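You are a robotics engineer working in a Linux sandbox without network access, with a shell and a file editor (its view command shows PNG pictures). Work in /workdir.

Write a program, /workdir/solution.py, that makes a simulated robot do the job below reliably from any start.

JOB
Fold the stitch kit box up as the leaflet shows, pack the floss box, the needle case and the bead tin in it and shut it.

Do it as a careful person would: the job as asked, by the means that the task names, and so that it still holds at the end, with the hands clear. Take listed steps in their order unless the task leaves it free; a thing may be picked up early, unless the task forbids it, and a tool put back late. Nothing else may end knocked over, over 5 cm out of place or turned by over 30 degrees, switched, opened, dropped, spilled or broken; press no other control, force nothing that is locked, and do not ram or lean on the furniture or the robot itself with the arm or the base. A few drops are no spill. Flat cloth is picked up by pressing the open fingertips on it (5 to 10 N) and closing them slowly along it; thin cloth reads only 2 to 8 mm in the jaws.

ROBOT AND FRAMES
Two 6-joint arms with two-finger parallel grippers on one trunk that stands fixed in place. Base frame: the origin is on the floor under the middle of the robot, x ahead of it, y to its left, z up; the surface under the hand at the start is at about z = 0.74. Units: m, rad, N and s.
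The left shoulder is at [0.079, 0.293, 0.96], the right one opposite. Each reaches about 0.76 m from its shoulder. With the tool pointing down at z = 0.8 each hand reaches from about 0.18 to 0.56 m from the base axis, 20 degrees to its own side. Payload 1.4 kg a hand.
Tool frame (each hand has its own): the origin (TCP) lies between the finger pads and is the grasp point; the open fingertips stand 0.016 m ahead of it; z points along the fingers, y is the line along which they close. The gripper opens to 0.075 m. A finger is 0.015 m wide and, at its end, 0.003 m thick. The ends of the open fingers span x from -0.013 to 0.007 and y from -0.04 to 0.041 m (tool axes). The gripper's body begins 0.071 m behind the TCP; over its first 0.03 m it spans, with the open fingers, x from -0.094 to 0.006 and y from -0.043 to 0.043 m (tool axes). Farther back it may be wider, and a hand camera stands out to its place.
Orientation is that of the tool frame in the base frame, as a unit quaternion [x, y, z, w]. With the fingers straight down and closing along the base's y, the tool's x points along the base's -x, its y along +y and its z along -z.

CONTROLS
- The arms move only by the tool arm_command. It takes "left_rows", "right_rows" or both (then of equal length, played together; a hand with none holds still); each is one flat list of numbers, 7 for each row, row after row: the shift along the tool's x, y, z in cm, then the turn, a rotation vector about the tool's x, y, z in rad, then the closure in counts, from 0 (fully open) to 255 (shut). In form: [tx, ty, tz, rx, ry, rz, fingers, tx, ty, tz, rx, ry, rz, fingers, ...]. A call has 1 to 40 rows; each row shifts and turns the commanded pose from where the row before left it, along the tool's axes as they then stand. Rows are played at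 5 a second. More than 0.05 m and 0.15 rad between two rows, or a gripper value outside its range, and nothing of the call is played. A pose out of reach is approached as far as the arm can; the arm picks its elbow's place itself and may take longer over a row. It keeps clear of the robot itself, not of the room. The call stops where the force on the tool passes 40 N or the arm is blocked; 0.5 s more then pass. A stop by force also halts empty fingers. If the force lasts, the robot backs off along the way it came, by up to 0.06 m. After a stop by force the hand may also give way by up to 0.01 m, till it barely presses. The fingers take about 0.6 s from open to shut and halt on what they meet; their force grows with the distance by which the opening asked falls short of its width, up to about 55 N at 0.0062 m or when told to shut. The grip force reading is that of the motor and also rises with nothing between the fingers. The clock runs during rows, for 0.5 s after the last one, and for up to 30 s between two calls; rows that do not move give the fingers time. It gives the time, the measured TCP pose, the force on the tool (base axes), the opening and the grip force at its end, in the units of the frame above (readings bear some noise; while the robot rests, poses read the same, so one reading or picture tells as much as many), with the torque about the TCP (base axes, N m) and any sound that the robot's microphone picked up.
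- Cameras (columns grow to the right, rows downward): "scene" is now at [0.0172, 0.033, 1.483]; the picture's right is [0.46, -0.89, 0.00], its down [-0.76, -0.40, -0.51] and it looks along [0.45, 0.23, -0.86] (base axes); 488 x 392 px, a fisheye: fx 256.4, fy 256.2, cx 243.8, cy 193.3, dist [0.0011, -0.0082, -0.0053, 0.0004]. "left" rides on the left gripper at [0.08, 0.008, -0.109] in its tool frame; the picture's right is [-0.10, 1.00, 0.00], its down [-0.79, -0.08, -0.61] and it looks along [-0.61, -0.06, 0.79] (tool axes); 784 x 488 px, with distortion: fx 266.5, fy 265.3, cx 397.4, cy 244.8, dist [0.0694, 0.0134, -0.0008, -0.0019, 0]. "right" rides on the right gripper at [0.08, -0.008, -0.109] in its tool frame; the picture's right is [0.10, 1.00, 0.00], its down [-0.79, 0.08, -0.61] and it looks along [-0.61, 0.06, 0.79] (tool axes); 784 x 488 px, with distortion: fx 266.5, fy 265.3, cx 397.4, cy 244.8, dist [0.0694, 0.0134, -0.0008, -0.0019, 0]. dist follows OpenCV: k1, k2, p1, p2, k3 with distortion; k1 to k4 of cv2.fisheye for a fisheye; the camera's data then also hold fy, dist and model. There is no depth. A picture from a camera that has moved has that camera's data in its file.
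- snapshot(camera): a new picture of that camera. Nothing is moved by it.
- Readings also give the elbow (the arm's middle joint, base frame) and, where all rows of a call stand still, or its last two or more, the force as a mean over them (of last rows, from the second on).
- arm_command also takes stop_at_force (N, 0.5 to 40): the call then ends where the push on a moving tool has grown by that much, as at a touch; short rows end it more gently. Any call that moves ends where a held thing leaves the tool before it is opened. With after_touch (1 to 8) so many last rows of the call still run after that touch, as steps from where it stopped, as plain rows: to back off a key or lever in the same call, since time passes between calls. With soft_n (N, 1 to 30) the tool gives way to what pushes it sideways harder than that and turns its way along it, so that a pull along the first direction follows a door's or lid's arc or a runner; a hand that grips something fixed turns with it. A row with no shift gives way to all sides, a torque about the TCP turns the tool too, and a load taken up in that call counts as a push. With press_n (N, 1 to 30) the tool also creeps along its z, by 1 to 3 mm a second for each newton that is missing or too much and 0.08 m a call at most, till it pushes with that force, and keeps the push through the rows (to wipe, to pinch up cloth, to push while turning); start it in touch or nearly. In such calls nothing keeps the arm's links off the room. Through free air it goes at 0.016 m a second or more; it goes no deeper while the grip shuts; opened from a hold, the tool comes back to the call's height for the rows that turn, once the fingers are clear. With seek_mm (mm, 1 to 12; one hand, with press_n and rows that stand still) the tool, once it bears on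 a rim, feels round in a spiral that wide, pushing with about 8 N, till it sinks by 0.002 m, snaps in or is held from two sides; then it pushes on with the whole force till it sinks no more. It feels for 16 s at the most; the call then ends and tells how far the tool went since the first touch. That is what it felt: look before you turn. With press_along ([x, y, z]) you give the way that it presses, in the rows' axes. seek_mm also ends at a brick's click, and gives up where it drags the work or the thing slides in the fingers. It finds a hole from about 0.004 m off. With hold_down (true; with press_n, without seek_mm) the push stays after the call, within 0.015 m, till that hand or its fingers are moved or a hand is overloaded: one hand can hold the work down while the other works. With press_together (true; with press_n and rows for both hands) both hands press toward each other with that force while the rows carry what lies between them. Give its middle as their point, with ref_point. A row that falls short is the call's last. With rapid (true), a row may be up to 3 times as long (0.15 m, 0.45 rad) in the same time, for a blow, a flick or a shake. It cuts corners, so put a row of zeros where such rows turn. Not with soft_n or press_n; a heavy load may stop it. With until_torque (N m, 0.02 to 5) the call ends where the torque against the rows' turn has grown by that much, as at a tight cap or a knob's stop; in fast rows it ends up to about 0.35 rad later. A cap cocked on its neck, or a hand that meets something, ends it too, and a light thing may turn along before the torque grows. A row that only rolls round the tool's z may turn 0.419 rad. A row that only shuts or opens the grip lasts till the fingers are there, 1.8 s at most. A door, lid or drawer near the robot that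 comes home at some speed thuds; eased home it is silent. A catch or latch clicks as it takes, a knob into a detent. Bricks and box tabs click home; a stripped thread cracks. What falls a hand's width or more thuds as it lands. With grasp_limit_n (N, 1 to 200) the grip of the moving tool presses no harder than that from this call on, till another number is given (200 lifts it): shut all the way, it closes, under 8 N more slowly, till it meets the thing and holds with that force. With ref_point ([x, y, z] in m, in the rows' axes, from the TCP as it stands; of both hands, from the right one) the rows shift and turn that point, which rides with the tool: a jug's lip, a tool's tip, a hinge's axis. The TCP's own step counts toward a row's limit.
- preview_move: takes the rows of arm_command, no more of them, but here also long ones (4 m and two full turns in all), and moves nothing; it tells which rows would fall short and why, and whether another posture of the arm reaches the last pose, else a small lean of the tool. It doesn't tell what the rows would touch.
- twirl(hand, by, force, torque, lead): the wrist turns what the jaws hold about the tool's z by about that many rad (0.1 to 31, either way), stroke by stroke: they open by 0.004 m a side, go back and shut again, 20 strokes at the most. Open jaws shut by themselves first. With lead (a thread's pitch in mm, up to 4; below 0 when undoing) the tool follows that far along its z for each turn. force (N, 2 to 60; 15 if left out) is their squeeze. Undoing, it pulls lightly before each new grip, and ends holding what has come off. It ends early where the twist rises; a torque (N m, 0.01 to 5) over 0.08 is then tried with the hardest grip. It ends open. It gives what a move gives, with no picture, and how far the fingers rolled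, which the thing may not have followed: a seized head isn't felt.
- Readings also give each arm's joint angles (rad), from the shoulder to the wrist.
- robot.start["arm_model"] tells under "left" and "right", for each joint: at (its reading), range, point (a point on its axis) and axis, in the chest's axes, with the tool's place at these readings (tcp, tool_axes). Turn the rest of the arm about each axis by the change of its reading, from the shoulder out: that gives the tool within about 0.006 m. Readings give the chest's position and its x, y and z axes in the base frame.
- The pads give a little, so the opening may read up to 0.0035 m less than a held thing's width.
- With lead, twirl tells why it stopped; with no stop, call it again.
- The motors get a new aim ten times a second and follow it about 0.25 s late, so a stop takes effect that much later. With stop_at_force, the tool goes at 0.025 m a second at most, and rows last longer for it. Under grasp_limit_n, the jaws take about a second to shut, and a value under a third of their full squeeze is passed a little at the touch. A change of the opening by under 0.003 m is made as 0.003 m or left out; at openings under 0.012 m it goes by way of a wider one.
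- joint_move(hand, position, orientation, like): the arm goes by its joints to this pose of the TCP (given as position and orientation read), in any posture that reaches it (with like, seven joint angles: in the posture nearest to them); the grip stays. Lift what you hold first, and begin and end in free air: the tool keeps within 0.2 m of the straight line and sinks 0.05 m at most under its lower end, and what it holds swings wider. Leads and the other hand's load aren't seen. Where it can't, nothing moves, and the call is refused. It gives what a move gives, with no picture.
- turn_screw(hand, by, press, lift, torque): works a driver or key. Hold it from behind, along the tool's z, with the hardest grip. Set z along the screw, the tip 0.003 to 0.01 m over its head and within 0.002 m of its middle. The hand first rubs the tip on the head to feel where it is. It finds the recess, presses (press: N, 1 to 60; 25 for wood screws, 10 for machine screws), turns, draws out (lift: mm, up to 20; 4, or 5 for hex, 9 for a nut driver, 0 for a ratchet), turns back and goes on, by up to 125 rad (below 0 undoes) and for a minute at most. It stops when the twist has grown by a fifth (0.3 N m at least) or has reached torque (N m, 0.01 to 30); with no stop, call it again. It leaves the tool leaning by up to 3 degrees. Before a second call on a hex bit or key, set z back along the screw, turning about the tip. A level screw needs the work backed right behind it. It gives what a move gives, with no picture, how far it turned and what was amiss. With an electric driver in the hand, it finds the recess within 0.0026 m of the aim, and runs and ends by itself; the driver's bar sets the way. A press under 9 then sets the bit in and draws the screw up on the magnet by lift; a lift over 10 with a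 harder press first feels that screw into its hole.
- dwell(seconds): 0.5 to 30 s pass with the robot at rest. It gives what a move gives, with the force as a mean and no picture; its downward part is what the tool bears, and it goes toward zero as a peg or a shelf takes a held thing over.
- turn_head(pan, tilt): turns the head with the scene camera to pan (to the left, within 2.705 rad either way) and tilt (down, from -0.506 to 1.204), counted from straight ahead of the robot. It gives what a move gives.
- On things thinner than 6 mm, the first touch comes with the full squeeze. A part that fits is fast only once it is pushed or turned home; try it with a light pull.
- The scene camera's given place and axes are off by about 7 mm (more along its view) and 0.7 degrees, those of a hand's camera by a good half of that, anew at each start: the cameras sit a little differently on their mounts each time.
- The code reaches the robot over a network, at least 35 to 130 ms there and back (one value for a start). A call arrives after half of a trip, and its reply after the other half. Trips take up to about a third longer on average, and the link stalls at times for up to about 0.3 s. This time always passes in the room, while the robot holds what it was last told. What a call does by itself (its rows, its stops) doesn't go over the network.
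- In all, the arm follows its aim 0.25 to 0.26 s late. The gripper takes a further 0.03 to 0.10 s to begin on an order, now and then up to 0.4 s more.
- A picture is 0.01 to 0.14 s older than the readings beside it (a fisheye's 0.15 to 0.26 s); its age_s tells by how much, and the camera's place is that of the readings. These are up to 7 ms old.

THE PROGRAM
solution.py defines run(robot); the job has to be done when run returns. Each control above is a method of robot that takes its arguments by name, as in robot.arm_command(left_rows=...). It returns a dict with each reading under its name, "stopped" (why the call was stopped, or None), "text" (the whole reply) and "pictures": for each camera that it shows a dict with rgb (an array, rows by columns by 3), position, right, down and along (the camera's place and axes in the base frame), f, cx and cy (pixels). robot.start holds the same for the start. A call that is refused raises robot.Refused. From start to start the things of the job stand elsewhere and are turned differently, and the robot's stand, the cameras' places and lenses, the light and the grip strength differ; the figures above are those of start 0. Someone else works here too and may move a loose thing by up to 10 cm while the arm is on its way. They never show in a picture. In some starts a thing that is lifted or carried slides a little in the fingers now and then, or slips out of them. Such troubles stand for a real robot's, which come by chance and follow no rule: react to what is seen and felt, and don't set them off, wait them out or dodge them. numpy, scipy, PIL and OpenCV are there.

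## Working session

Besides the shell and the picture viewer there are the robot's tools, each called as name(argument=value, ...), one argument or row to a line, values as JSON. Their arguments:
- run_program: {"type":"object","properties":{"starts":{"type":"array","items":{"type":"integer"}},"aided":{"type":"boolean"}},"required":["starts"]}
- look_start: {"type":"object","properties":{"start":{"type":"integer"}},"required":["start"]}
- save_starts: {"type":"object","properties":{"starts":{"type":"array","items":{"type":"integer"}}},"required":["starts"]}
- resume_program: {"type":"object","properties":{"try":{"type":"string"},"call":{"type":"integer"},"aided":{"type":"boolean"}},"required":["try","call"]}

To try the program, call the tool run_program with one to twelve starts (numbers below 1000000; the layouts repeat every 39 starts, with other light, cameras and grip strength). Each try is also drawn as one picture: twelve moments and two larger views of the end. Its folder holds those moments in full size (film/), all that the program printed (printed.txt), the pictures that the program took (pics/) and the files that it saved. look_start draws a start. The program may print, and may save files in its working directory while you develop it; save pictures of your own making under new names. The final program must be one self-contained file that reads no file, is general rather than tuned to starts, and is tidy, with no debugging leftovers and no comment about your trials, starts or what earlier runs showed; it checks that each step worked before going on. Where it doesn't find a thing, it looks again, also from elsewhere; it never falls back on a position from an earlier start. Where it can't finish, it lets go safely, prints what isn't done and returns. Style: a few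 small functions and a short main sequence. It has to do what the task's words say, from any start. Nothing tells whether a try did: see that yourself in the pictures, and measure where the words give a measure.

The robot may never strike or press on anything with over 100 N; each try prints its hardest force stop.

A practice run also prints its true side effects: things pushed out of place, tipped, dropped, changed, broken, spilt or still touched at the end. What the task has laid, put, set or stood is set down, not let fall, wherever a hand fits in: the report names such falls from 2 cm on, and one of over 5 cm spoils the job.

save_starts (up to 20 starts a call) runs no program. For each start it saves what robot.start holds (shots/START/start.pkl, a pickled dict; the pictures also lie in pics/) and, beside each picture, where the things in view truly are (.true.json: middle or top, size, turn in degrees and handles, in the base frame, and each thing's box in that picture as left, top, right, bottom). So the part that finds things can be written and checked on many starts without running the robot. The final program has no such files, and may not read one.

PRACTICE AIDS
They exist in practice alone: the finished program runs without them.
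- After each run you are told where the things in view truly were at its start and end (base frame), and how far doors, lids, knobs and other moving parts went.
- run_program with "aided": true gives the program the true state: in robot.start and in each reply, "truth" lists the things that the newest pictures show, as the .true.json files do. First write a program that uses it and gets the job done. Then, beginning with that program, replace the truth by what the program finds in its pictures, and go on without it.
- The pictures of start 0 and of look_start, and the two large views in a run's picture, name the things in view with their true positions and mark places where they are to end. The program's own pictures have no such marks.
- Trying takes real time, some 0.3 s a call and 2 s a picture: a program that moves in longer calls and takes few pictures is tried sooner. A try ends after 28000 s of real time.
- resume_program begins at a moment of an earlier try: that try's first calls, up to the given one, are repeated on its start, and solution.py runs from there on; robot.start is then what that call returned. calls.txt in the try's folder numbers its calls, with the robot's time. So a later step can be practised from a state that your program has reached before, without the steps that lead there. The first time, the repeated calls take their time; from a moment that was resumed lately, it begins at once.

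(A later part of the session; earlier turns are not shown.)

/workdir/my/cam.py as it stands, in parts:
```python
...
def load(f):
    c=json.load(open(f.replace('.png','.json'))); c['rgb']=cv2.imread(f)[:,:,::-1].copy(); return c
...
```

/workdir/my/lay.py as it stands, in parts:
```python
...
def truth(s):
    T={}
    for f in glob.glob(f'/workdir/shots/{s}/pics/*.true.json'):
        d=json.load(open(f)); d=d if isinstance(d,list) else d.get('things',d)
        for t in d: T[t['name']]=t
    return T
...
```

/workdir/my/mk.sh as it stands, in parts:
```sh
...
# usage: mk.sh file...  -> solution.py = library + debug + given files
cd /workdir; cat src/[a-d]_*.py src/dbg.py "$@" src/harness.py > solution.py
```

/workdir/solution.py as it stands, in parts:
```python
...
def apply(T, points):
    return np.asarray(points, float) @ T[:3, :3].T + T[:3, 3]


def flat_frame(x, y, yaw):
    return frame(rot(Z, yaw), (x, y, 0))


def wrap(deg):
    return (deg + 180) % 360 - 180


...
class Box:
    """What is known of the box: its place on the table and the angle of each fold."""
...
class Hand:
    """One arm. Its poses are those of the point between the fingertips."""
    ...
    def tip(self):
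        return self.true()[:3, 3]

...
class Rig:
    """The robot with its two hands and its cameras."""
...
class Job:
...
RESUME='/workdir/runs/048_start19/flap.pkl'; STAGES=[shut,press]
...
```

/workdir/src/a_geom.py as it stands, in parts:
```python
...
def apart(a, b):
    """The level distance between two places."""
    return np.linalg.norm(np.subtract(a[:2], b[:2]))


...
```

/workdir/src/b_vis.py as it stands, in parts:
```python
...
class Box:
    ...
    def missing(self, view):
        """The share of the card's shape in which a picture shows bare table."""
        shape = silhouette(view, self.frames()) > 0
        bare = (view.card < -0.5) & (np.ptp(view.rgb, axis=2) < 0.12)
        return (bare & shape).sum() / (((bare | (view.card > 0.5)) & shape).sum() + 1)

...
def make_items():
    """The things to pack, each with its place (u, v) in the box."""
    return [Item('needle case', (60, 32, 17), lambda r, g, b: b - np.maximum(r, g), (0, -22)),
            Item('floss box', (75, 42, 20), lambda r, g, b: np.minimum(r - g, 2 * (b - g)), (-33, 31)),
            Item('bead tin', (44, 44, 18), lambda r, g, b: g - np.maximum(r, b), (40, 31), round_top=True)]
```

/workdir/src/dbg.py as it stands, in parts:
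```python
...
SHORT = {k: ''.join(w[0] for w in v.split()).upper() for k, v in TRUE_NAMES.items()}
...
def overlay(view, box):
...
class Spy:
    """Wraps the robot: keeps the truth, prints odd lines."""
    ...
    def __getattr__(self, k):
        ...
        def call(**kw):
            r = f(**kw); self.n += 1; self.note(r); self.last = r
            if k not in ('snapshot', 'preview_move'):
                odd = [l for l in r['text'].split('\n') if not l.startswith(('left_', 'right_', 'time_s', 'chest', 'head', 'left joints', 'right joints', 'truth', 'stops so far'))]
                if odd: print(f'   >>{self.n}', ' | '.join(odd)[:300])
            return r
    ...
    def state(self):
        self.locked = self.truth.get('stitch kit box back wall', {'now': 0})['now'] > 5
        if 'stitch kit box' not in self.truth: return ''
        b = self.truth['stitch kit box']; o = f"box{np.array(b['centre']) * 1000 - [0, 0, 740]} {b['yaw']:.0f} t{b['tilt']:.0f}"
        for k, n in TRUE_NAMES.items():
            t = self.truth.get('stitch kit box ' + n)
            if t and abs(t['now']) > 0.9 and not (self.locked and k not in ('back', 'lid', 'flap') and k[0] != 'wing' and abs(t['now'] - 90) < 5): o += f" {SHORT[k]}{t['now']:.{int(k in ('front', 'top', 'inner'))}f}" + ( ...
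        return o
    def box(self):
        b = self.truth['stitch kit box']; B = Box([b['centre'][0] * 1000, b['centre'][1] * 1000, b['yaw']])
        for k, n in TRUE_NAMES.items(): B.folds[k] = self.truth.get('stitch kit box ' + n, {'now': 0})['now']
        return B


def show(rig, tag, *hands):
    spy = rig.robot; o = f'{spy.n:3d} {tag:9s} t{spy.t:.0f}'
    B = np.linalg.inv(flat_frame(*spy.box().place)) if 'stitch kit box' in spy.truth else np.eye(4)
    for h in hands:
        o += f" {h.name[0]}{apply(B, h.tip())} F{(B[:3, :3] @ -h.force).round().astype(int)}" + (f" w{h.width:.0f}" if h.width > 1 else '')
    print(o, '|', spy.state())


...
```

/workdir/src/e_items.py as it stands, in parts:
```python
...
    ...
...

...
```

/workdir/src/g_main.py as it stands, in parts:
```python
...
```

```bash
            self.drag(np.array([*middle, place[2] + turn]), {self.left: spot, self.right: -np.array(spot)})
        raise Setback('the blank does not slide')

    def take(self, hand, grip):
        """Grip an upright wall. grip: the hand's pose in box axes."""
        self.go({hand: [(raised(flat_frame(*self.box.place) @ grip, 55), 45)]}, speed=40)
        self.look(hand)
        T = flat_frame(*self.box.place) @ grip
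        self.go({hand: [(T, 45), (T, 0)]}, speed=20, wait=3, grasp_limit_n=30)
        show(self, 'gripped', hand)
        check(0.8 < hand.width < 16, 'the wall is not in the fingers')

    def release(self, hand):
        T = hand.true()
        self.go({hand: [(T, 40)] * 2 + [(raised(T, 60), 40)]}, speed=20)

    def slide(self, hand, grip, goal, tilt=0):
        """Slide the gripped box to a place, and tip it onto its front edge."""
        start, path = np.r_[self.box.place, self.box.tilt], []
        way = np.array([*(goal[:2] - start[:2]), wrap(goal[2] - start[2]), tilt - start[3]])
        for share in np.linspace(0, 1, 2 + int(abs(way[2:]).max() / 12))[1:]:
            self.box.place, self.box.tilt = (start + share * way)[:3], (start + share * way)[3]
            path.append((self.box.frames()['base'] @ grip, 0))
        self.go({hand: path + [(*path[-1], -4 * Z)]}, speed=20, turn=5)
        show(self, 'slid', hand)

    def bring(self, goal):
        """See that the box, with its front not yet folded, stands at a place."""
        goal = np.array(goal, float)
        sides = [s for s in (1, -1) if self.box.folds['side', s] > 60]
        if not sides:
            self.turn_blank(goal)
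        elif apart(goal, self.box.place) > 25 or abs(wrap(goal[2] - self.box.place[2])) > 10:
            hand, other = self.rig.hands[::sides[0]]
            s = min(sides, key=lambda s: np.linalg.norm(hand.away(self.at(90 * s, 0))))
            grip = pose((90 * s, 0, 20), leaning(-Y, 15), X)
            self.park(other)
            self.take(hand, grip)
            self.slide(hand, grip, goal)
            self.release(hand)
            self.look(None, hand, moved=(15, 15, 10), loose={('side', s): 5 for s in sides})

    def shift(self, goal, tilt=0):
        """Hold the box by its folded front wall with the right hand, and slide it to a place."""
        if self.grip is None:
            self.take(self.right, pose((-20, -68, 18)))
            self.grip = pose((-20, -68, 18))
        self.slide(self.right, self.grip, np.array(goal, float), tilt)

    def set_free(self):
        if self.grip is not None:
            self.release(self.right)
            self.grip = None

    def hold(self, hand, u, v):
        """Press the card down at a point; gives the hand's pose."""
        def finger():
            return pose(self.at(u, v, CARD), leaning(-Y * hand.side, 25) + self.touch_pose(hand, self.at(u, v))[0, 2] * X)

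        self.go({hand: [(raised(finger(), 65), 0)]}, speed=40)
        self.look(hand)
        self.go({hand: [(finger(), 0), (finger(), 0, -18 * Z)]}, speed=14)
        return finger()

    def let_go(self, hand, held):
        self.go({hand: [(held, 0), (raised(held, 70), 0)]})
E
cat > src/e_items.py <<'E'


# ---------------------------------------------------------------- the items
class Packer(Bench):
    """Moves the items out of the way, and later into the box."""

    def floor(self, place):
        """The height on which a thing stands there."""
        u, v, _ = apply(np.linalg.inv(flat_frame(*self.box.place)), (*place[:2], 0))
        return CARD * (abs(u) < 86 and abs(v) < 72)

    def find_items(self, items):
        """Find items from the head, or else with the right hand's camera from here and there."""
        self.stand_aside(self.right)
        view, lost = self.rig.view(), list(items)
        for spot in ((400, -250), (400, -30), (520, -150), (330, -400), (450, 120), None):
            for item in lost[:]:
                place = item.find(view)
                if place is not None:
                    item.place = place
                    lost.remove(item)
            show_items(self, 'found', view)
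            if not lost:
                return
            check(spot, f'the {lost[0].name} is not seen')
            self.stand_aside(self.left)
            self.go({self.right: [(raised(self.fingertip((*spot, 0)), 190), 75)]}, speed=45)
            view = self.rig.view(self.right, sure=True)

    def hover(self, item, hand_pose, gap):
        """Go over an item, and find it again from there."""
        for _ in range(3):
            self.go({self.right: [(raised(self.right.true(), max(0, 90 - self.right.tip()[2])), gap), (raised(hand_pose(), 60), gap)]}, speed=40, turn=8)
            view = self.rig.view(self.right, sure=True)
            before, place = item.place, item.find(view, self.floor(item.place))
            show_items(self, f'hover {place}', view)
            if place is None:
                self.find_items([item])
                continue
            item.place = place
            if apart(before, place) < 25:
                return
        raise Setback(f'the {item.name} is not seen from above')

    def fingertip(self, point):
        """The right hand's pose for touching a point from above, however far it is."""
        away = self.right.away(point)
        return pose(point, leaning(away, np.clip((np.linalg.norm(away) - 430) / 5.5, 0, 58)), away)

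    def in_store(self, place, margin=0):
        """Whether a place is on the table, clear of the folding and in easy reach."""
        return (place[0] > max(295, self.near_edge + 25) + margin and self.right_edge + 20 + margin < place[1] < -248 - margin
                and np.linalg.norm(self.right.away(place)) < 490 - margin)

    def store_spot(self, item):
        """The best spot to slide an item to: clear of the others, on the way there too."""
        def cost(spot):
            way = np.linspace(item.place[:2], spot, 20)
            total = 0.2 * apart(item.place, spot) + 0.5 * max(spot[1], -400)
            for other in self.items:
                if other is not item:
                    distances = np.linalg.norm(way - other.place[:2], axis=1)
                    total += 3 * max(0, 115 - distances[-1]) + 3 * max(0, item.radius + other.radius + 10 - distances.min())
            return total

        return min([(x, y) for x in range(300, 560, 10) for y in range(-480, -240, 10) if self.in_store((x, y), 25)], key=cost)

    def clear_place(self):
        """Slide the items that are in the way, or out of reach, to the right."""
        for _ in range(7):
            self.find_items(self.items)
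            waiting = [item for item in self.items if not self.in_store(item.place)]
            if not waiting:
                return
            self.slide_item(min(waiting, key=lambda item: apart(item.place, (400, -380))))
        raise Setback('the items do not slide')

    def slide_item(self, item):
        self.hover(item, lambda: self.fingertip((*item.place[:2], item.size[2])), 0)
        start, end = (np.array([*place[:2], item.size[2]]) for place in (item.place, self.store_spot(item)))
        way = [self.fingertip(point) for point in np.linspace(start, end, 6)]
        pull = 2.5 * unit(end - start)
        self.go({self.right: [(way[0], 0), (way[0], 0, -5 * Z)] + [(T, 0, pull - 5 * Z) for T in way[1:]]}, speed=15)
        show(self, f'to {end}', self.right, world=True)
        self.go({self.right: [(way[-1], 0), (raised(way[-1], 100), 0)]})

    def grasp_pose(self, item):
        """The hand's pose for gripping an item across its width, clear of the others."""
        point = np.array([*item.place[:2], self.floor(item.place) + 5])
        natural = np.cross(Z, unit(self.right.away(point)))

        def merit(closing):
            fingers = [point + s * (item.size[1] / 2 + 14) * closing for s in (-1, 1)]
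            room = min(apart(finger, other.place) - other.radius for finger in fingers for other in self.items if other is not item)
            return min(room, 25) + 10 * closing @ natural

        ways = [rot(Z, turn) @ natural for turn in range(-80, 81, 20)] if item.round else [rot(Z, item.place[2] + turn) @ Y for turn in (0, 180)]
        return pose(point, -Z, max(ways, key=merit))

    def is_packed(self, item):
        """Whether an item lies in the box, clear of where the lid's wings and flap go."""
        u, v, _ = apply(np.linalg.inv(flat_frame(*self.box.place)) @ flat_frame(*item.place), item.corners).T
        return abs(u).max() < 79 and -48 < v.min() and v.max() < 68

    def pick_up(self, item):
        hand, width = self.right, item.size[1]
        self.hover(item, lambda: self.grasp_pose(item), width + 24)
        T = self.grasp_pose(item)
        self.go({hand: [(raised(T, 25), width + 24), (T, width + 24), (T, width + 24), (T, 0)]}, speed=12, wait=4, grasp_limit_n=20)
        show(self, 'grasped', hand, world=True)
        check(abs(hand.width - width) < 6, f'the {item.name} is not in the fingers')
        self.go({hand: [(raised(T, 30), 0)]}, speed=12, laden=True)

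    def pack(self, item):
        """Set an item down at its place in the box."""
        hand, width = self.right, item.size[1]
        if self.grip is not None or apart(self.box.place, PACKING) > 25:
            self.shift(PACKING)
            self.set_free()
        self.stand_aside(self.left)
        self.find_items([item])
        self.pick_up(item)
        grip = pose((0, 0, 5))

        def over(u, v, height):
            return flat_frame(*self.box.place) @ frame(p=(u, v, height)) @ grip

        outside = not self.floor(item.place)
        self.go({hand: [(over(item.slot[0], -140, 60), 0)] * outside + [(over(*item.slot, 60), 0)]}, speed=20, laden=True)
        view = self.look(hand)[0]
        check(abs(hand.width - width) < 6, f'the {item.name} has slipped out')
        held = item.find(view, hand.tip()[2] - 5)
        show_items(self, f'held {held} {hand.tip()}', view)
        if held is not None:
            grip = pose((np.clip((hand.tip() - (*held[:2], 0)) @ rot(Z, self.box.place[2]) @ X, -25, 25), 0, 5))
        down = over(*item.slot, CARD)
        self.go({hand: [(over(*item.slot, 40), 0), (down, 0), (down, 0, -3 * Z)]}, speed=10, wait=1, laden=True)
        show(self, 'down', hand)
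        self.go({hand: [(down, width + 10)] * 4 + [(raised(down, 85), width + 10)]}, speed=15)
        view = self.look(hand)[0]
        place = item.find(view, CARD)
        show_items(self, f'packed {place}', view)
        check(place is not None, f'the {item.name} is not seen in the box')
        item.place = place
        check(self.is_packed(item), f'the {item.name} lies askew')
E
cat > src/f_fold.py <<'E'


# ---------------------------------------------------------------- folding
class Job(Packer):
    """The folds, in the leaflet's order. Creases spring back, so each is bent well past square."""

    def lift_edge(self, hand, holder, held, name, length, lifting, top):
        """Raise a flat panel's edge: push a finger pad against it and carry it up by friction."""
        gap, push = 20, 10

        def finger(point):
            T = pose(point, leaning(-out, 12), out * np.sign(out[1]))
            return frame(p=-T[:3, 1] * np.sign(out[1]) * gap / 2) @ T

        hinge, out = self.hinge(name)
        self.go({hand: [(finger(hinge + (length + 14) * out + 30 * Z), gap)]}, speed=40)
        self.look(hand)
        hinge, out = self.hinge(name)
        edge = hinge + length * out - CARD / 2 * Z
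        self.go({hand: [(finger(edge + 11 * out + 8 * Z), gap), (finger(edge + 10 * out), gap, -3 * Z), (finger(edge), gap, -3 * Z - push * out)],
                 holder: [(held, 0, -18 * Z)] * 2 + [(held, 0, -18 * Z + 0.6 * push * out)]}, speed=9)
        show(self, 'in', hand, holder)
        self.go({hand: [(finger(hinge + length * polar(out, a)), gap, min(lifting, a / 2) * polar(out, a + 90) - push * polar(out, a)) for a in (5, 13, 25, top)]}, speed=3)
        show(self, 'up', hand, holder)
        corner = hand.tip() + gap / 2 * out - hinge
        angle = np.degrees(np.arctan2(corner[2], corner @ out))
        self.go({hand: [(finger(hinge + (length + 12) * polar(out, angle)), gap), (finger(edge + 20 * out + 38 * Z), gap)], holder: [(held, 0, -18 * Z)]}, speed=15)

    def fold_over(self, hand, name, angle=150):
        """Go under a raised side with the shut fingers and push it over."""
        hinge, out = self.hinge(name)

        def finger(point):
            return pose(point, leaning(-out, 42), out * np.sign(out[1]))

        def pushing(a, force):
            return finger(hinge + 35 * polar(out, a) - 4 * polar(out, a + 90)), 0, force * polar(out, a + 90)

        self.go({hand: [(finger(hinge + 62 * out + 2 * Z), 0), (finger(hinge + 35 * out + 2 * Z), 0, -Z - 2 * out)] +
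                 [pushing(a, 6.5) for a in (*range(20, angle - 10, 25), angle)]}, speed=8)
        for force in (10, 13, 16, 19, 22):
            tip = hand.tip() - hinge
            if np.degrees(np.arctan2(tip[2], tip @ out)) % 360 > angle + 1:
                break
            self.go({hand: [pushing(angle, force)]}, speed=4)
        show(self, 'over', hand)
        self.rig.dwell(6)
        self.go({hand: [(finger(hinge + 35 * polar(out, 100)), 0), (finger(hinge + 45 * out + 70 * Z), 0)]}, speed=20)

    def fold_side(self, s):
        name, (hand, holder) = ('side', s), self.rig.hands[::s]
        self.bring((np.clip(self.near_edge + 150, 378, 480), 0, 90))
        self.go({hand: [(pose(self.at(s * 160, 0, 80), leaning(-Y * hand.side, 12)), 0)]}, speed=40)
        held = self.hold(holder, -s * 15, 0)
        for _ in range(3):
            if self.box.folds[name] < 15:
                self.lift_edge(hand, holder, held, name, 47.9, 6.5, 50)
                self.box.folds[name] = 15
            hinge, out = self.hinge(name)
            self.go({hand: [(pose(hinge + 68 * out + 25 * Z, leaning(-out, 42), out * np.sign(out[1])), 0)]})
            self.look(hand, unknown={name: range(0, 100, 5)})
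            if self.box.folds[name] > 15:
                break
        check(self.box.folds[name] > 15, 'the side stays flat')
        self.fold_over(hand, name)
        self.let_go(holder, held)
        self.box.folds.update({name: 88, ('front ear', s): -36, ('back ear', s): -36})
        self.look(None, holder, unknown={name: range(0, 130, 6)})
        check(self.box.folds[name] > 80, 'the side springs back')

    def swing_ear(self, hand, name, angle):
        """Swing an ear in round its upright crease, with the shut fingers as a peg."""
        def peg(turn, lift=0, force=0):
            T = self.box.frames()[PANELS[name][0]]
            point, _, out = crease(name)
            root = apply(T, point + name[1] * 113 * X)
            radial, onward = (T[:3, :3] @ polar(out, a) for a in (turn, turn + 90))
            lean = np.degrees(np.arcsin(np.clip((np.linalg.norm(hand.away(root)) - 440) / 186, 0, 0.8)))
            along = leaning(hand.away(root), lean) - 0.15 * hand.side * Y
            return pose(root + 38 * radial - 10 * onward + lift * Z, along, rot(Z, -hand.side * 25 * (root[0] < 330)) @ Y), 0, force * onward

        self.go({hand: [peg(-60, 50)]}, speed=40)
        self.look(hand)
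        self.go({hand: [peg(-60, 45), peg(-60)] + [peg(a, 0, 2) for a in (-35, -10, 15, 40, 60, *range(85, angle - 10, 25), angle)]}, speed=12)
        show(self, 'ear', hand)
        self.rig.dwell(3.5)
        self.go({hand: [peg(0.75 * angle, 5), peg(0.45 * angle, 15), peg(0.45 * angle, 50)]}, speed=20)
        self.box.folds[name] = 84
        self.look(None, hand, unknown={name: range(-36, 100, 12)})
        check(self.box.folds[name] > 50, 'the ear stays out')

    def fold_front_ear(self, s):
        self.bring(CROSSWISE)
        self.take(self.left, pose((s * 87, 48, 24), leaning(-Y, 30), X))
        self.box.folds['side', s] = 90
        self.swing_ear(self.right, ('front ear', s), 138)
        self.release(self.left)

    def fork(self, inward, z, lean, gap, push=(0, 0)):
        """A step that sets the right hand's outer fingertip so far inward of the front crease,
        leaning inward, and pushing inward and up with a force."""
        hinge, out = self.hinge('front')
        T = pose(hinge - inward * out + (z - hinge[2]) * Z, leaning(-out, lean), -out)
        return frame(p=T[:3, 1] * gap / 2) @ T, gap, -push[0] * out + push[1] * Z

    def raise_front(self, held):
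        """Break the front crease: lift the edge, go under it and push the wall up."""
        self.lift_edge(self.right, self.left, held, 'front', 99.3, 4, 25)
        self.go({self.right: [self.fork(-122, 28, 42, 0)]})
        self.go({self.right: [self.fork(inward, z, 42, 0, push) for inward, z, push in (
            (-115, 4, (0, 0)), (-84, 4, (1, 0)), (-58, 18, (2, 1)), (-36, 32, (3, 3)), (-20, 42, (4, 1.5)), (-8, 44, (4, 0)))]}, speed=10)
        show(self, 'f70', self.right)
        self.go({self.right: [self.fork(-55, 28, 42, 0), self.fork(-100, 20, 48, 0)]}, speed=20)
        self.box.folds.update(front=20, top=28)
        self.look(None, self.right, unknown={'front': range(0, 70, 8)})

    def roll_front(self):
        """Hold the front wall up with one finger, roll the inner wall over with the other, and squeeze."""
        for steps in ([(-115, 14, 55, 58), (-70, 14, 55, 58), (-35, 22, 55, 58, (1, 0)), (-18, 25, 55, 58, (1.5, -1))],
                      [(-9, 25, 48, 56, (2, -2)), (-6, 25, 35, 50, (2, -3)), (-5, 24, 20, 42, (2, -5))],
                      [(-4, 20, 5, 36, (1, -7)), (-3, 8, 0, 33, (0, -9))]):
            self.go({self.right: [self.fork(*step) for step in steps]}, speed=10, turn=5)
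            show(self, 'roll', self.right)
        for gap in (24, 14):
            self.go({self.right: [self.fork(-1.5, 9, 0, gap)]}, speed=3, wait=5, grasp_limit_n=50)
            show(self, f'gap{gap}', self.right)

    def hook_tabs(self, held):
        """Draw the inner wall's foot to the slots with a finger pad, and push it down into them."""
        out = self.hinge('front')[1]
        for steps in ([(9, 4, 0), (24, 4, 0), (24, 10, 0), (24, 16, 0)], [(20, 16, 8), (16, 16, 14), (12, 13, 16)], [(10, 9, 14), (10, 4, 6)]):
            self.go({self.right: [self.fork(-20, z, -5, 28, (-outward, -down)) for z, outward, down in steps],
                     self.left: [(held, 0, -22 * Z - 0.5 * outward * out) for _, outward, _ in steps]}, speed=5, wait=1)
            show(self, 'hook', self.right, self.left)
        self.go({self.right: [self.fork(-12, 12, 0, 34), self.fork(-12, 70, 0, 34)], self.left: [(held, 0, -18 * Z)]}, speed=15)

    def seat_front(self):
        """Press on the top of the double wall to push its tabs home."""
        top = pose(self.at(0, -67, 52), leaning(Y, 3), -X)
        self.go({self.right: [(raised(top, 25), 30)]})
        self.look(self.right)
        top = pose(self.at(0, -67, 52), leaning(Y, 3), -X)
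        self.go({self.right: [(raised(top, 12), 30), (top, 30), (top, 30, -22 * Z)]}, speed=8, wait=3)
        show(self, 'seated', self.right)
        self.go({self.right: [(top, 30), (raised(top, 40), 30)]})

    def fold_front(self):
        self.bring(CROSSWISE)
        self.go({self.right: [(pose(self.at(0, -170, 100), leaning(Y, 12)), 20)]}, speed=40)
        held = self.hold(self.left, 0, 20)
        for _ in range(3):
            if self.box.folds['front'] < 24:
                self.raise_front(held)
        check(self.box.folds['front'] > 24, 'the front stays flat')
        self.roll_front()
        self.hook_tabs(held)
        self.let_go(self.left, held)
        self.park(self.left)
        views = [self.rig.view(), self.rig.view(self.right)]
        locked, sprung = dict(front=90, top=88, inner=92), dict(front=50, top=55, inner=35)
        self.box.folds.update(max(locked, sprung, key=lambda folds: self.box.agreement(views, folds)))
        note('locked', self.box.agreement(views, locked), 'sprung', self.box.agreement(views, sprung), 'clicks', self.rig.clicks)
        check(self.box.folds['front'] == 90, 'the front springs open')
        self.box.folds.update({(name, s): 90 for name in ('side', 'front ear') for s in (-1, 1)})
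        self.seat_front()
        check(self.rig.clicks, 'the tabs have not clicked home')

    def fold_back_ear(self, s):
        if apart(self.box.place, CROSSWISE) > 25:
            self.shift(CROSSWISE)
            self.set_free()
        held = self.hold(self.right, 0, -15)
        self.swing_ear(self.left, ('back ear', s), 145)
        self.let_go(self.right, held)

    def fold_back(self):
        """With the box tipped forward, grip lid and flap as one and turn them round the back crease."""
        def grip(back, gap, off=0, tilt=0):
            T = self.box.frames({'back': back, 'lid': 0}, tilt)['lid'] @ pose((0, 235 + off, CARD / 2), -Y, -Z)
            return about(rot(T[:3, 0], lag), T[:3, 3]) @ T, gap

        hand, tilt, lag = self.left, 40 - self.box.folds['back'] / 2, 0
        self.go({hand: [(pose((380, 270, 260), leaning(-Y, 30)), 60)]}, speed=45)
        self.shift((420, -20, 20), tilt)
        self.go({hand: [grip(self.box.folds['back'], 60, 85, tilt)]})
        self.look(None, hand, loose={'back': 3})
        back = self.box.folds['back']
        self.go({hand: [grip(back, 60, 65, tilt), grip(back, 60, 0, tilt), grip(back, 0, 0, tilt)]}, speed=15, wait=5, grasp_limit_n=30)
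        show(self, 'grip', hand, self.right)
        check(0.8 < hand.width < 6, 'the lid is not in the fingers')
        tilts = np.linspace(tilt, 0, 5)[1:]
        self.go({hand: [grip(back + tilt - t, 0, 2, t) for t in tilts], self.right: [(self.box.frames(tilt=t)['base'] @ self.grip, 0, -4 * Z) for t in tilts]}, speed=12, turn=4)
        self.box.tilt = 0
        self.go({hand: [grip(a, 0, 2) for a in np.linspace(back + tilt, 92, 6)[1:]]}, speed=15, turn=5)
        show(self, 'up', hand, self.right, snap=True)
        self.rig.dwell(8)
        self.go({hand: [grip(a, 0) for a in (80, 66, 52)] + [grip(52, 50)] * 3 + [grip(52, 50, 85)]}, speed=20)
        self.box.folds['back'] = 38
        self.look(None, hand, unknown={'back': range(0, 70, 6)})
        check(self.box.folds['back'] > 24, 'the back springs flat')

    def fold_wing(self, s):
        """Grip a wing from the lid's end and twist it in round its crease."""
        hand, name = self.left, ('wing', s)

        def grip(turn, gap, off=0):
            return self.box.frames({name: turn})[name] @ pose((s * 111, 212 + off, CARD / 2), rot(Z, -s * 12) @ -Y, -s * Z), gap

        self.go({hand: [(raised(hand.true(), max(0, 240 - hand.tip()[2])), 50)]})
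        self.shift((442, -20, 29), max(0, (42 if s > 0 else 60) - self.box.folds['back'] - self.box.folds['lid']))
        start = self.box.folds[name]
        self.go({hand: [grip(start, 60, 75)]})
        self.look(None, hand, loose={'back': 6, 'lid': 2})
        self.go({hand: [grip(start, 60, 40), grip(start, 60), grip(start, 0)]}, speed=15, wait=5, grasp_limit_n=30)
        show(self, 'grip', hand, self.right)
        check(0.8 < hand.width < 6, 'the wing is not in the fingers')
        self.go({hand: [grip(a, 0) for a in np.linspace(start, 160, 12)[1:]]}, speed=10, turn=6)
        show(self, 'twisted', hand, self.right, snap=True)
        self.rig.dwell(9)
        self.go({hand: [grip(a, 0) for a in (140, 120, 100, 90)] + [grip(90, 25)] * 3 + [grip(90, 25, 75)]}, speed=20)
        self.box.folds[name] = 90
        self.look(None, hand, loose={'back': 6, 'lid': 2}, unknown={name: range(0, 130, 6)})
        check(self.box.folds[name] > 82, 'the wing springs back')

    def fold_flap(self):
        """Grip the flap and turn it in round its crease while the lid goes down."""
        def grip(back, turn, gap, off=0):
            return self.box.frames({'back': back, 'flap': turn})['flap'] @ pose((-30, 265 + off, CARD / 2), -Y, -Z), gap

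        hand, start = self.left, self.box.folds['flap']
        self.go({hand: [(pose((380, 250, 260), leaning(-Y, 30)), 50)]})
        self.shift((385, 45, 0))
        self.go({hand: [grip(self.box.folds['back'], start, 50, 55)]})
        self.look(None, hand, loose={'back': 6, 'lid': 2})
        back = self.box.folds['back']
        self.go({hand: [grip(back, start, 50, 40), grip(back, start, 50), grip(back, start, 0)]}, speed=15, wait=5, grasp_limit_n=30)
        show(self, 'grip', hand, self.right)
        check(0.8 < hand.width < 6, 'the flap is not in the fingers')
        self.go({hand: [grip(*folds, 0) for folds in np.linspace((back, start), (15, 128), 11)[1:]]}, speed=10, turn=6)
        show(self, 'twisted', hand, self.right, snap=True)
        self.rig.dwell(9)
        self.go({hand: [grip(*folds, 0) for folds in ((22, 108), (30, 92), (38, 78))] + [grip(38, 78, 40)] * 3 + [grip(38, 78, 40, 60)]}, speed=20)
        self.box.folds.update(back=26, flap=74)
        self.look(None, hand, loose={'back': 8, 'lid': 2}, unknown={'flap': range(0, 110, 6)})
        check(self.box.folds['flap'] > 60, 'the flap springs back')
        self.stand_aside(hand)

    def on_lid(self, back, lid, reach, press=0, forward=0):
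        """A step that sets the shut fingertips on the outside of the lid, so far from its crease."""
        T = self.box.frames({'back': back, 'lid': lid})['lid']
        out = self.hinge('back')[1]
        return pose(apply(T, (0, 119.6 + reach, -1)), leaning(-out, np.interp(lid, (20, 70), (57, 25))), out), 0, press * T[:3, 2] - forward * out

    def shut_lid(self):
        """Push the back wall up and the lid over, while a finger on the front wall steers the flap in."""
        hand, guide = self.rig.hands
        if apart(self.box.place, PACKING) > 25:
            self.shift(PACKING)
            self.set_free()
        self.take(guide, pose((0, -68, 35)))
        held, out = flat_frame(*self.box.place) @ pose((0, -68, 35)), self.hinge('back')[1]
        self.go({hand: [(pose((380, 330, 200), leaning(-Y, 30)), 0), self.on_lid(25, 0, 190)]}, speed=40)
        self.look(None, guide, loose={'back': 10})
        self.go({hand: [self.on_lid(back, 0, reach) for back, reach in ((4, 165), (5, 117), (25, 112), (40, 102), (55, 85))]}, speed=20)
        show(self, '55', hand, guide, snap=True)
        self.go({hand: [self.on_lid(70, 0, 82), self.on_lid(90, 0, 82, 1), self.on_lid(90, 12, 82, 2), self.on_lid(90, 24, 80, 2.5)], guide: [(held, 0, -4 * Z + out)]}, speed=12)
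        show(self, 'lid24', hand, guide, snap=True)
        self.go({guide: [self.fork(-1.5, 35, 0, 23, (2, -1))] * 2 + [self.fork(-1.5, 36, 42, 23, (2, -1))]}, speed=8, turn=5)
        show(self, 'horn', hand, guide, snap=True)
        for lid, press, lean, gap in ((40, 2.5, 42, 23), (56, 2.5, 42, 23), (56, 2.5, 17, 19), (66, 5, 17, 19), (76, 7, 17, 19), (78, 10, 17, 19), (78, 13, 17, 19)):
            if hand.tip()[2] > 65:
                self.go({hand: [self.on_lid(90, lid, 80, press, 2 * (lid > 50))], guide: [self.fork(-1.5, 37, lean, gap, (2, -1))]}, speed=6, turn=3)
                show(self, f'{lid} {lean}', hand, guide, snap=True)
        check(hand.tip()[2] < 68, 'the lid does not go down')
        self.go({guide: [self.fork(-3, 38, 17, 19), self.fork(-10, 62, 17, 19), self.fork(-30, 75, 25, 19)], hand: [self.on_lid(90, 80, 80, 6, 1)]}, speed=8)
        show(self, 'out', hand, guide, snap=True)
        for press in (3, 4.5, 6, 8, 11):
            if hand.tip()[2] > 50:
                self.go({hand: [self.on_lid(90, 90, 80, press, 1)]}, speed=3, wait=1)
                show(self, f'press{press}', hand)
        self.go({hand: [self.on_lid(90, 90, 80), (raised(self.on_lid(90, 90, 80)[0], 70), 0)]}, speed=10)
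        self.rig.dwell(2)
        self.box.folds.update(back=90, lid=90, flap=90)
        self.look(None, guide, loose={'back': 3}, unknown={'lid': range(0, 100, 5)})
        check(self.box.folds['lid'] > 84, 'the lid springs open')
E
cat > src/g_main.py <<'E'


# ---------------------------------------------------------------- the job
def steps(job):
    needle_case, floss_box, bead_tin = job.items
    return [('look over the table', job.survey),
            ('make room', job.clear_place),
            ('fold up the left side', job.fold_side, -1),
            ('fold up the right side', job.fold_side, 1),
            ('fold in the right front ear', job.fold_front_ear, 1),
            ('fold in the left front ear', job.fold_front_ear, -1),
            ('fold the front over the ears', job.fold_front),
            ('fold in the right back ear', job.fold_back_ear, 1),
            ('fold in the left back ear', job.fold_back_ear, -1),
            ('fold up the back', job.fold_back),
            ('fold in the right wing', job.fold_wing, 1),
            ('fold in the left wing', job.fold_wing, -1),
            ('fold in the flap', job.fold_flap),
            ('pack the floss box', job.pack, floss_box),
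            ('pack the needle case', job.pack, needle_case),
            ('pack the bead tin', job.pack, bead_tin),
            ('shut the lid', job.shut_lid)]


def attempt(job, what, step, *arguments):
    """Do a step; after a setback let go, look for the box and begin the step again."""
    for again in range(4):
        try:
            if again:
                job.withdraw()
                job.find_box()
            step(*arguments)
            return True
        except (Setback, job.rig.robot.Refused) as trouble:
            print(f'Setback ({what}): {trouble}')
    return False


def run(robot):
    job = Job(robot)
    to_do = steps(job)
    while to_do and attempt(job, *to_do[0]):
        to_do.pop(0)
    attempt(job, 'take the hands clear', job.withdraw)
    print('Not done: ' + '; '.join(step[0] for step in to_do) if to_do else 'The box is folded, packed and shut.')
E
python3 - <<'E'
s=open('/workdir/src/d_job.py').read()
s=s.replace('''class Bench:''','''# Places (x, y, yaw) of the box at which both hands reach it.
CROSSWISE = 390, 60, 0
PACKING = 400, -20, 8


class Bench:''').replace(", stop_at_force=None","")
open('/workdir/src/d_job.py','w').write(s)
s=open('/workdir/src/c_arm.py').read()
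s=s.replace("def view(self, hand=None):","def view(self, hand=None, sure=False):").replace("hand.error * 0.7","hand.error * (1 if sure else 0.7)")
open('/workdir/src/c_arm.py','w').write(s)
E
```

```text
(no output)
```

```bash
cd /workdir; python3 - <<'E'
s=open('src/dbg.py').read()
s=s[:s.index("def show(rig")]
s=s.replace("""            if k not in ('snapshot', 'preview_move'):""","""            if k == 'snapshot': self.pic = self.n
            if k not in ('snapshot', 'preview_move'):""")
s=s.replace("""        return o
    def box(self):""","""        return o
    def things(self):
        B = np.linalg.inv(flat_frame(*self.box().place)) if 'stitch kit box' in self.truth else None; o = ''
        for n in ('floss box', 'needle case', 'bead tin'):
            t = self.truth.get(n)
            if not t: continue
            p = np.array(t['centre']) * 1000 - [0, 0, 740]; yaw = t['yaw']; tag = ''
            if B is not None and abs(apply(B, p)[:2]).max() < 100: p = apply(B, p); yaw -= self.box().place[2]; tag = 'uv'
            o += f" {n[0]}{tag}{p.round().astype(int)}{wrap(2 * yaw) / 2:.0f}" + (f"t{t['tilt']:.0f}" if t['tilt'] > 2 else '') + ('' if n in self.seen else '?')
        return o
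    def box(self):""")
s+='''def show(job, tag, *hands, world=False, snap=False):
    spy = job.rig.robot
    if snap and SNAP: spy.snapshot(camera='scene')
    o = f'{spy.n:3d} {tag:9s} t{spy.t:.0f}'
    B = np.linalg.inv(flat_frame(*spy.box().place)) if 'stitch kit box' in spy.truth and not world else np.eye(4)
    for h in hands:
        o += f" {h.name[0]}{apply(B, h.tip())} F{(B[:3, :3] @ -h.force).round().astype(int)}" + (f" w{h.width:.0f}" if h.width > 1 else '')
    print(o, '|', spy.things() if world or tag == 'down' else spy.state())


def note(*a):
    print('    note', *a)


def show_items(job, tag, view):
    spy = job.rig.robot
    print(f'{spy.n:3d} {tag}', *[f'{i.name[0]}{i.place}' for i in job.items if tag == 'found'], '|', spy.things())


def seen(job, cameras, views, support, loose, extra=''):
    spy = job.rig.robot; o = f'{spy.n:3d} look n{support} {job.box.place} {extra}'
    for k in loose or {}: o += f' {SHORT[k]}{job.box.folds[k]:.0f}'
    for i, (h, v) in enumerate(zip(cameras, views)):
        if h or job.rig.head_error is None: o += f" {h.name[0] if h else 'h'}{v.error.round().astype(int)} m{job.box.missing(v):.2f}"
        im = overlay(v, job.box)
        cv2.imwrite(f'fit{spy.n - len(views) + 1 + i:03d}.jpg', cv2.rotate(im, cv2.ROTATE_180) if h else im[170:620, 128:848])
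    print(o, '|', spy.state())
'''
open('src/dbg.py','w').write(s)
open('src/harness.py','w').write('''

def run(robot):
    import pickle, sys, traceback, os
    out = sys.stdout; sys.stdout = open('log.txt', 'w', buffering=1); first = 0
    if RESUME:
        d = pickle.load(open(RESUME, 'rb')); first = d['step'] + 1
        j = Job.__new__(Job); j.__dict__.update(d['job']); j.rig = Rig.__new__(Rig); j.rig.__dict__.update(d['rig'])
        j.rig.robot = Spy(robot); j.rig.robot.n = d['n']; j.rig.robot.truth = {**d['truth'], **j.rig.robot.truth}
        hs = []
        for hd in d['hands']:
            h = Hand.__new__(Hand); h.__dict__.update(hd); hs.append(h)
        j.left, j.right = j.rig.left, j.rig.right = j.rig.hands = hs
        j.box = Box((0, 0, 0)); j.box.__dict__.update(d['box'])
        j.items = make_items()
        for i in j.items: i.place = d['items'][i.name]
    else:
        j = Job(Spy(robot))
    try:
        for k, st in list(enumerate(steps(j)))[first:LAST + 1]:
            print('=====', k, st[0]); ok = attempt(j, *st); spy = j.rig.robot
            d = dict(job={k: v for k, v in j.__dict__.items() if k not in ('rig', 'left', 'right', 'box', 'items')}, rig={k: v for k, v in j.rig.__dict__.items() if k not in ('robot', 'left', 'right', 'hands')},
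                     hands=[h.__dict__ for h in j.rig.hands], box=j.box.__dict__, n=spy.n, truth=spy.truth, step=k, items={i.name: i.place for i in j.items})
            pickle.dump(d, open(f's{k}.pkl', 'wb'))
            print('#####', k, 'call', spy.n, f't{spy.t:.0f}', ok, spy.state())
            if not ok: break
        if not ok or k == 16:
            attempt(j, 'clear', j.withdraw); spy.snapshot(camera='scene'); print('END', spy.state(), spy.things())
    except Exception:
        traceback.print_exc(file=sys.stdout); print('CRASH', file=out)
    sys.stdout = out
''')
E
cat > my/r.sh <<'E'
#!/bin/bash
# r.sh RUN_startK/sN|None LAST [SNAP]
cd /workdir; R=None; [ "$1" != None ] && R="'/workdir/$(ls runs/$1.pkl)'"
(cat src/[a-g]_*.py src/dbg.py; echo "RESUME=$R; LAST=${2:-16}; SNAP=${3:-1}"; cat src/harness.py) > solution.py; python3 -m pyflakes solution.py 2>/dev/null; python3 -c "import ast;ast.parse(open('solution.py').read())"
E
cat > my/plan2.py <<'E'
import sys; sys.path.insert(0,'my'); import lay,pickle
src=''.join(open(f'src/{f}.py').read() for f in('a_geom','b_vis','c_arm','d_job','e_items')); exec(src)
class Rb: start=pickle.load(open('shots/19/start.pkl','rb'))
p=Packer(Rb); rng=np.random.default_rng(0)
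for s in range(39):
    T=lay.truth(s); p.near_edge=lay.EDGE[s]+4; p.right_edge=-390; o=''; worst=99
    for i in p.items: i.place=np.array([*np.array(T[i.name]['centre'][:2])*1000,T[i.name]['yaw']])
    for _ in range(7):
        w=[i for i in p.items if not p.in_store(i.place)]
        if not w: break
        i=min(w,key=lambda item: apart(item.place,(400,-380))); sp=p.store_spot(i)
        c=min(np.linalg.norm(np.linspace(i.place[:2],sp,30)-k.place[:2],axis=1).min()-k.radius-i.radius for k in p.items if k is not i)
        o+=f' {i.name[0]}{sp}c{c:.0f}'; i.place[:2]=sp
    print(s,o,'| min',round(min(apart(a.place,b.place) for a in p.items for b in p.items if a is not b)))
E
python3 my/plan2.py
```

```text
0  f(420, -340)c139 b(520, -280)c50 n(330, -280)c31 | min 108
1  f(520, -340)c95 n(330, -340)c111 b(430, -280)c43 | min 108
2  n(500, -340)c85 f(420, -280)c23 | min 100
3  n(330, -340)c32 b(450, -340)c22 f(520, -280)c27 | min 92
4  b(490, -340)c27 f(330, -280)c9 | min 86
5  f(520, -340)c102 b(390, -340)c65 n(420, -280)c11 | min 67
6  b(340, -340)c44 n(460, -340)c63 f(520, -280)c8 | min 85
7  b(390, -340)c61 n(510, -340)c37 f(330, -280)c16 | min 85
8  n(330, -340)c78 b(440, -340)c22 | min 90
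9  n(410, -340)c30 f(330, -280)c23 b(520, -310)c52 | min 100
10  f(420, -340)c171 b(520, -280)c34 n(370, -280)c1 | min 78
11  f(450, -340)c70 b(340, -310)c49 n(520, -280)c15 | min 92
12  n(370, -340)c90 b(520, -340)c94 f(470, -280)c13 | min 78
13  b(330, -340)c92 f(460, -340)c24 n(520, -280)c8 | min 85
14  f(520, -340)c18 b(400, -340)c41 n(330, -280)c36 | min 92
15  f(330, -340)c42 | min 97
16  n(450, -340)c44 f(330, -340)c15 b(520, -280)c36 | min 92
17  f(490, -340)c56 n(370, -340)c36 b(330, -280)c16 | min 72
18  f(520, -340)c66 b(350, -340)c53 n(440, -280)c23 | min 100
19  f(440, -340)c23 n(520, -280)c23 | min 100
20  f(330, -340)c10 b(520, -280)c39 | min 95
21  b(330, -340)c114 n(450, -340)c36 f(520, -280)c15 | min 92
22  b(370, -340)c95 n(490, -340)c49 f(330, -280)c7 | min 72
23  b(370, -340)c-14 | min 70
24  b(430, -340)c112 n(520, -280)c47 f(340, -280)c11 | min 108
25  n(330, -340)c48 f(520, -340)c113 b(420, -280)c52 | min 108
26  n(520, -340)c-3 f(330, -280)c-20 | min 82
27  b(460, -340)c46 n(380, -280)c44 f(520, -280)c20 | min 85
28  f(350, -340)c52 b(470, -340)c50 n(520, -280)c22 | min 78
29  n(460, -340)c112 f(330, -340)c53 b(520, -280)c24 | min 85
30  n(400, -340)c138 b(520, -340)c51 f(330, -280)c12 | min 92
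31  f(520, -340)c63 b(400, -340)c55 n(340, -280)c24 | min 85
32  n(400, -340)c23 f(520, -340)c41 b(330, -280)c36 | min 92
33  n(440, -340)c98 b(330, -310)c58 f(520, -280)c23 | min 100
34  n(370, -340)c209 f(520, -340)c73 b(470, -280)c13 | min 78
35  b(440, -340)c15 f(330, -310)c35 n(520, -280)c44 | min 100
36  f(470, -340)c39 b(330, -340)c60 n(370, -280)c16 | min 72
37  n(350, -340)c65 b(420, -280)c36 | min 92
38  b(400, -340)c39 f(520, -340)c54 n(330, -280)c36 | min 92
```

```bash
cd /workdir; sed -i 's/total = 0.2 \* apart(item.place, spot) + 0.5 \* max(spot\[1\], -400)/total = 0.15 * apart(item.place, spot) + 0.5 * max(spot[1], -400) - 0.3 * abs(spot[0] - 425)/' src/e_items.py; python3 my/plan2.py | awk '{printf "%s:%s ", $1, $NF}'; python3 my/plan2.py | grep "c-"; my/r.sh None 16
```

```text
0:108 1:108 2:110 3:108 4:86 5:67 6:108 7:108 8:85 9:108 10:92 11:100 12:108 13:108 14:108 15:97 16:108 17:108 18:108 19:117 20:95 21:108 22:108 23:72 24:100 25:108 26:82 27:78 28:108 29:108 30:108 31:100 32:108 33:108 34:108 35:108 36:108 37:87 38:108 23  b(330, -340)c-12 | min 72
26  n(520, -340)c-3 f(330, -280)c-20 | min 82
```

run_program(
  starts=[19,5],
  aided=true,
)

```text
start 19: the program ran to its end; ended at 139 s after 89 calls; force stops 0; side effects: none; picture: runs/053_start19/film.png
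truly, at the start (base frame, m): stitch kit box middle [0.433, 0.048, 0.741], turned -1.0 degrees; floss box middle [0.342, -0.232, 0.75], turned 161.0 degrees; stitch kit box inside top [0.433, 0.05, 0.743], turned -1.0 degrees; needle case middle [0.529, -0.203, 0.748], turned -123.0 degrees; bead tin middle [0.316, -0.334, 0.749], turned -19.0 degrees; stitch kit box left side middle [0.322, 0.049, 0.741], turned to 0.0 degrees (shut 90.0, open 0.0); stitch kit box left front ear middle [0.321, -0.049, 0.741], turned to -0.0 degrees (shut 90.0, open 0.0); stitch kit box left back ear middle [0.323, 0.144, 0.741], turned to 0.0 degrees (shut 90.0, open 0.0); stitch kit box front wall middle [0.432, -0.048, 0.741], turned to -0.0 degrees (shut 90.0, open 0.0); stitch kit box wall top middle [0.432, -0.075, 0.741], turned to -0.0 degrees (shut 90.0, open 0.0); stitch kit box back wall middle [0.434, 0.144, 0.741], turned to -0.0 degrees (shut 90.0, open 0.0); stitch kit box inner wall middle [0.432, -0.102, 0.741], turned to 0.0 degrees (shut 90.0, open 0.0); stitch kit box left lid wing middle [0.334, 0.238, 0.741], turned to 0.0 degrees (shut 90.0, open 0.0); stitch kit box lid middle [0.435, 0.234, 0.741], turned to 0.0 degrees (shut 90.0, open 0.0); stitch kit box right side middle [0.544, 0.047, 0.741], turned to 0.0 degrees (shut 90.0, open 0.0); stitch kit box right front ear middle [0.543, -0.051, 0.741], turned to -0.0 degrees (shut 90.0, open 0.0)
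truly, at the end (base frame, m): stitch kit box middle [0.381, 0.005, 0.741], turned 83.0 degrees; floss box middle [0.522, -0.409, 0.75], turned 135.0 degrees; stitch kit box inside top [0.38, 0.006, 0.743], turned 83.0 degrees; needle case middle [0.525, -0.266, 0.748], turned -125.0 degrees; bead tin middle [0.316, -0.334, 0.749], turned -19.0 degrees; stitch kit box right back ear middle [0.301, 0.127, 0.742], turned to 0.1 degrees (shut 90.0, open 0.0); stitch kit box left side middle [0.367, -0.102, 0.752], turned to 26.1 degrees (shut 90.0, open 0.0); stitch kit box right side middle [0.396, 0.115, 0.742], turned to 0.2 degrees (shut 90.0, open 0.0); stitch kit box left back ear middle [0.273, -0.089, 0.752], turned to 0.2 degrees (shut 90.0, open 0.0); stitch kit box right lid wing middle [0.207, 0.129, 0.742], turned to 0.0 degrees (shut 90.0, open 0.0); stitch kit box left front ear middle [0.464, -0.114, 0.752], turned to 0.0 degrees (shut 90.0, open 0.0); stitch kit box right front ear middle [0.492, 0.102, 0.742], turned to 0.2 degrees (shut 90.0, open 0.0); stitch kit box left lid wing middle [0.181, -0.069, 0.742], turned to 0.0 degrees (shut 90.0, open 0.0); stitch kit box back wall middle [0.286, 0.018, 0.742], turned to 0.0 degrees (shut 90.0, open 0.0); stitch kit box lid middle [0.197, 0.03, 0.742], turned to -0.1 degrees (shut 90.0, open 0.0); stitch kit box front wall middle [0.476, -0.007, 0.742], turned to 0.1 degrees (shut 90.0, open 0.0)
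truly, parts that move: stitch kit box left side turns from 90 (shut) to 0 (open) degrees: 0 at the start, 0 to 44.2 on the way, 26.1 at the end; stitch kit box left front ear turns from 90 (shut) to 0 (open) degrees: -0 at the start, -0 to -0 on the way, 0 at the end; stitch kit box left back ear turns from 90 (shut) to 0 (open) degrees: 0 at the start, 0 to 0.2 on the way, 0.2 at the end; stitch kit box front wall turns from 90 (shut) to 0 (open) degrees: -0 at the start, -0 to 0.1 on the way, 0.1 at the end; stitch kit box wall top turns from 90 (shut) to 0 (open) degrees: -0 at the start, -0 to -0 on the way, -0 at the end; stitch kit box back wall turns from 90 (shut) to 0 (open) degrees: -0 at the start, -0 to 0.1 on the way, 0 at the end; stitch kit box inner wall turns from 90 (shut) to 0 (open) degrees: 0 at the start, 0 to 0 on the way, -0 at the end; stitch kit box left lid wing turns from 90 (shut) to 0 (open) degrees: 0 at the start, 0 to 0 on the way, 0 at the end

start 5: the program ran to its end; ended at 159 s after 112 calls; force stops 0; side effects: none; picture: runs/053_start5/film.png
truly, at the start (base frame, m): stitch kit box middle [0.474, 0.173, 0.741], turned 39.0 degrees; floss box middle [0.518, -0.09, 0.75], turned 1.0 degrees; stitch kit box inside top [0.473, 0.175, 0.743], turned 39.0 degrees; needle case middle [0.69, 0.023, 0.748], turned 82.0 degrees; bead tin middle [0.361, -0.033, 0.749], turned -153.0 degrees; stitch kit box left back ear middle [0.328, 0.177, 0.741], turned to 0.0 degrees (shut 90.0, open 0.0); stitch kit box back wall middle [0.414, 0.248, 0.741], turned to -0.0 degrees (shut 90.0, open 0.0); stitch kit box left lid wing middle [0.277, 0.257, 0.741], turned to 0.0 degrees (shut 90.0, open 0.0); stitch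 kit box lid middle [0.357, 0.318, 0.741], turned to -0.0 degrees (shut 90.0, open 0.0); stitch kit box left side middle [0.388, 0.103, 0.741], turned to 0.0 degrees (shut 90.0, open 0.0); stitch kit box lid flap middle [0.302, 0.384, 0.741], turned to 0.0 degrees (shut 90.0, open 0.0); stitch kit box right back ear middle [0.5, 0.317, 0.741], turned to 0.0 degrees (shut 90.0, open 0.0); stitch kit box right lid wing middle [0.432, 0.383, 0.741], turned to 0.0 degrees (shut 90.0, open 0.0); stitch kit box right side middle [0.56, 0.243, 0.741], turned to -0.0 degrees (shut 90.0, open 0.0); stitch kit box left front ear middle [0.45, 0.028, 0.741], turned to -0.0 degrees (shut 90.0, open 0.0); stitch kit box front wall middle [0.535, 0.099, 0.741], turned to -0.0 degrees (shut 90.0, open 0.0)
truly, at the end (base frame, m): stitch kit box middle [0.474, 0.173, 0.741], turned 39.0 degrees; floss box middle [0.518, -0.342, 0.75], turned -29.0 degrees; stitch kit box inside top [0.473, 0.175, 0.743], turned 39.0 degrees; needle case middle [0.541, -0.095, 0.756], turned 123.0 degrees; bead tin middle [0.39, -0.342, 0.749], turned 159.0 degrees; stitch kit box left lid wing middle [0.277, 0.257, 0.741], turned to 0.0 degrees (shut 90.0, open 0.0); stitch kit box lid middle [0.357, 0.318, 0.741], turned to -0.0 degrees (shut 90.0, open 0.0); stitch kit box left back ear middle [0.328, 0.177, 0.741], turned to 0.0 degrees (shut 90.0, open 0.0); stitch kit box back wall middle [0.414, 0.248, 0.741], turned to -0.0 degrees (shut 90.0, open 0.0); stitch kit box lid flap middle [0.302, 0.384, 0.741], turned to 0.0 degrees (shut 90.0, open 0.0); stitch kit box right lid wing middle [0.432, 0.383, 0.741], turned to 0.0 degrees (shut 90.0, open 0.0); stitch kit box left side middle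 [0.388, 0.103, 0.741], turned to 0.0 degrees (shut 90.0, open 0.0); stitch kit box right back ear middle [0.5, 0.317, 0.741], turned to 0.0 degrees (shut 90.0, open 0.0); stitch kit box right side middle [0.56, 0.243, 0.741], turned to -0.0 degrees (shut 90.0, open 0.0); stitch kit box front wall middle [0.535, 0.099, 0.741], turned to -0.0 degrees (shut 90.0, open 0.0); stitch kit box left front ear middle [0.45, 0.028, 0.741], turned to -0.0 degrees (shut 90.0, open 0.0)
truly, parts that move: stitch kit box left back ear turns from 90 (shut) to 0 (open) degrees: 0 at the start, 0 to 0 on the way, 0 at the end; stitch kit box back wall turns from 90 (shut) to 0 (open) degrees: -0 at the start, -0 to -0 on the way, -0 at the end; stitch kit box left lid wing turns from 90 (shut) to 0 (open) degrees: 0 at the start, 0 to 0 on the way, 0 at the end; stitch kit box lid turns from 90 (shut) to 0 (open) degrees: -0 at the start, -0 to -0 on the way, -0 at the end; stitch kit box left side turns from 90 (shut) to 0 (open) degrees: 0 at the start, 0 to 0 on the way, 0 at the end; stitch kit box lid flap turns from 90 (shut) to 0 (open) degrees: 0 at the start, 0 to 0 on the way, 0 at the end; stitch kit box right back ear turns from 90 (shut) to 0 (open) degrees: 0 at the start, 0 to 0 on the way, 0 at the end; stitch kit box right lid wing turns from 90 (shut) to 0 (open) degrees: 0 at the start, 0 to 0 on the way, 0 at the end
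```

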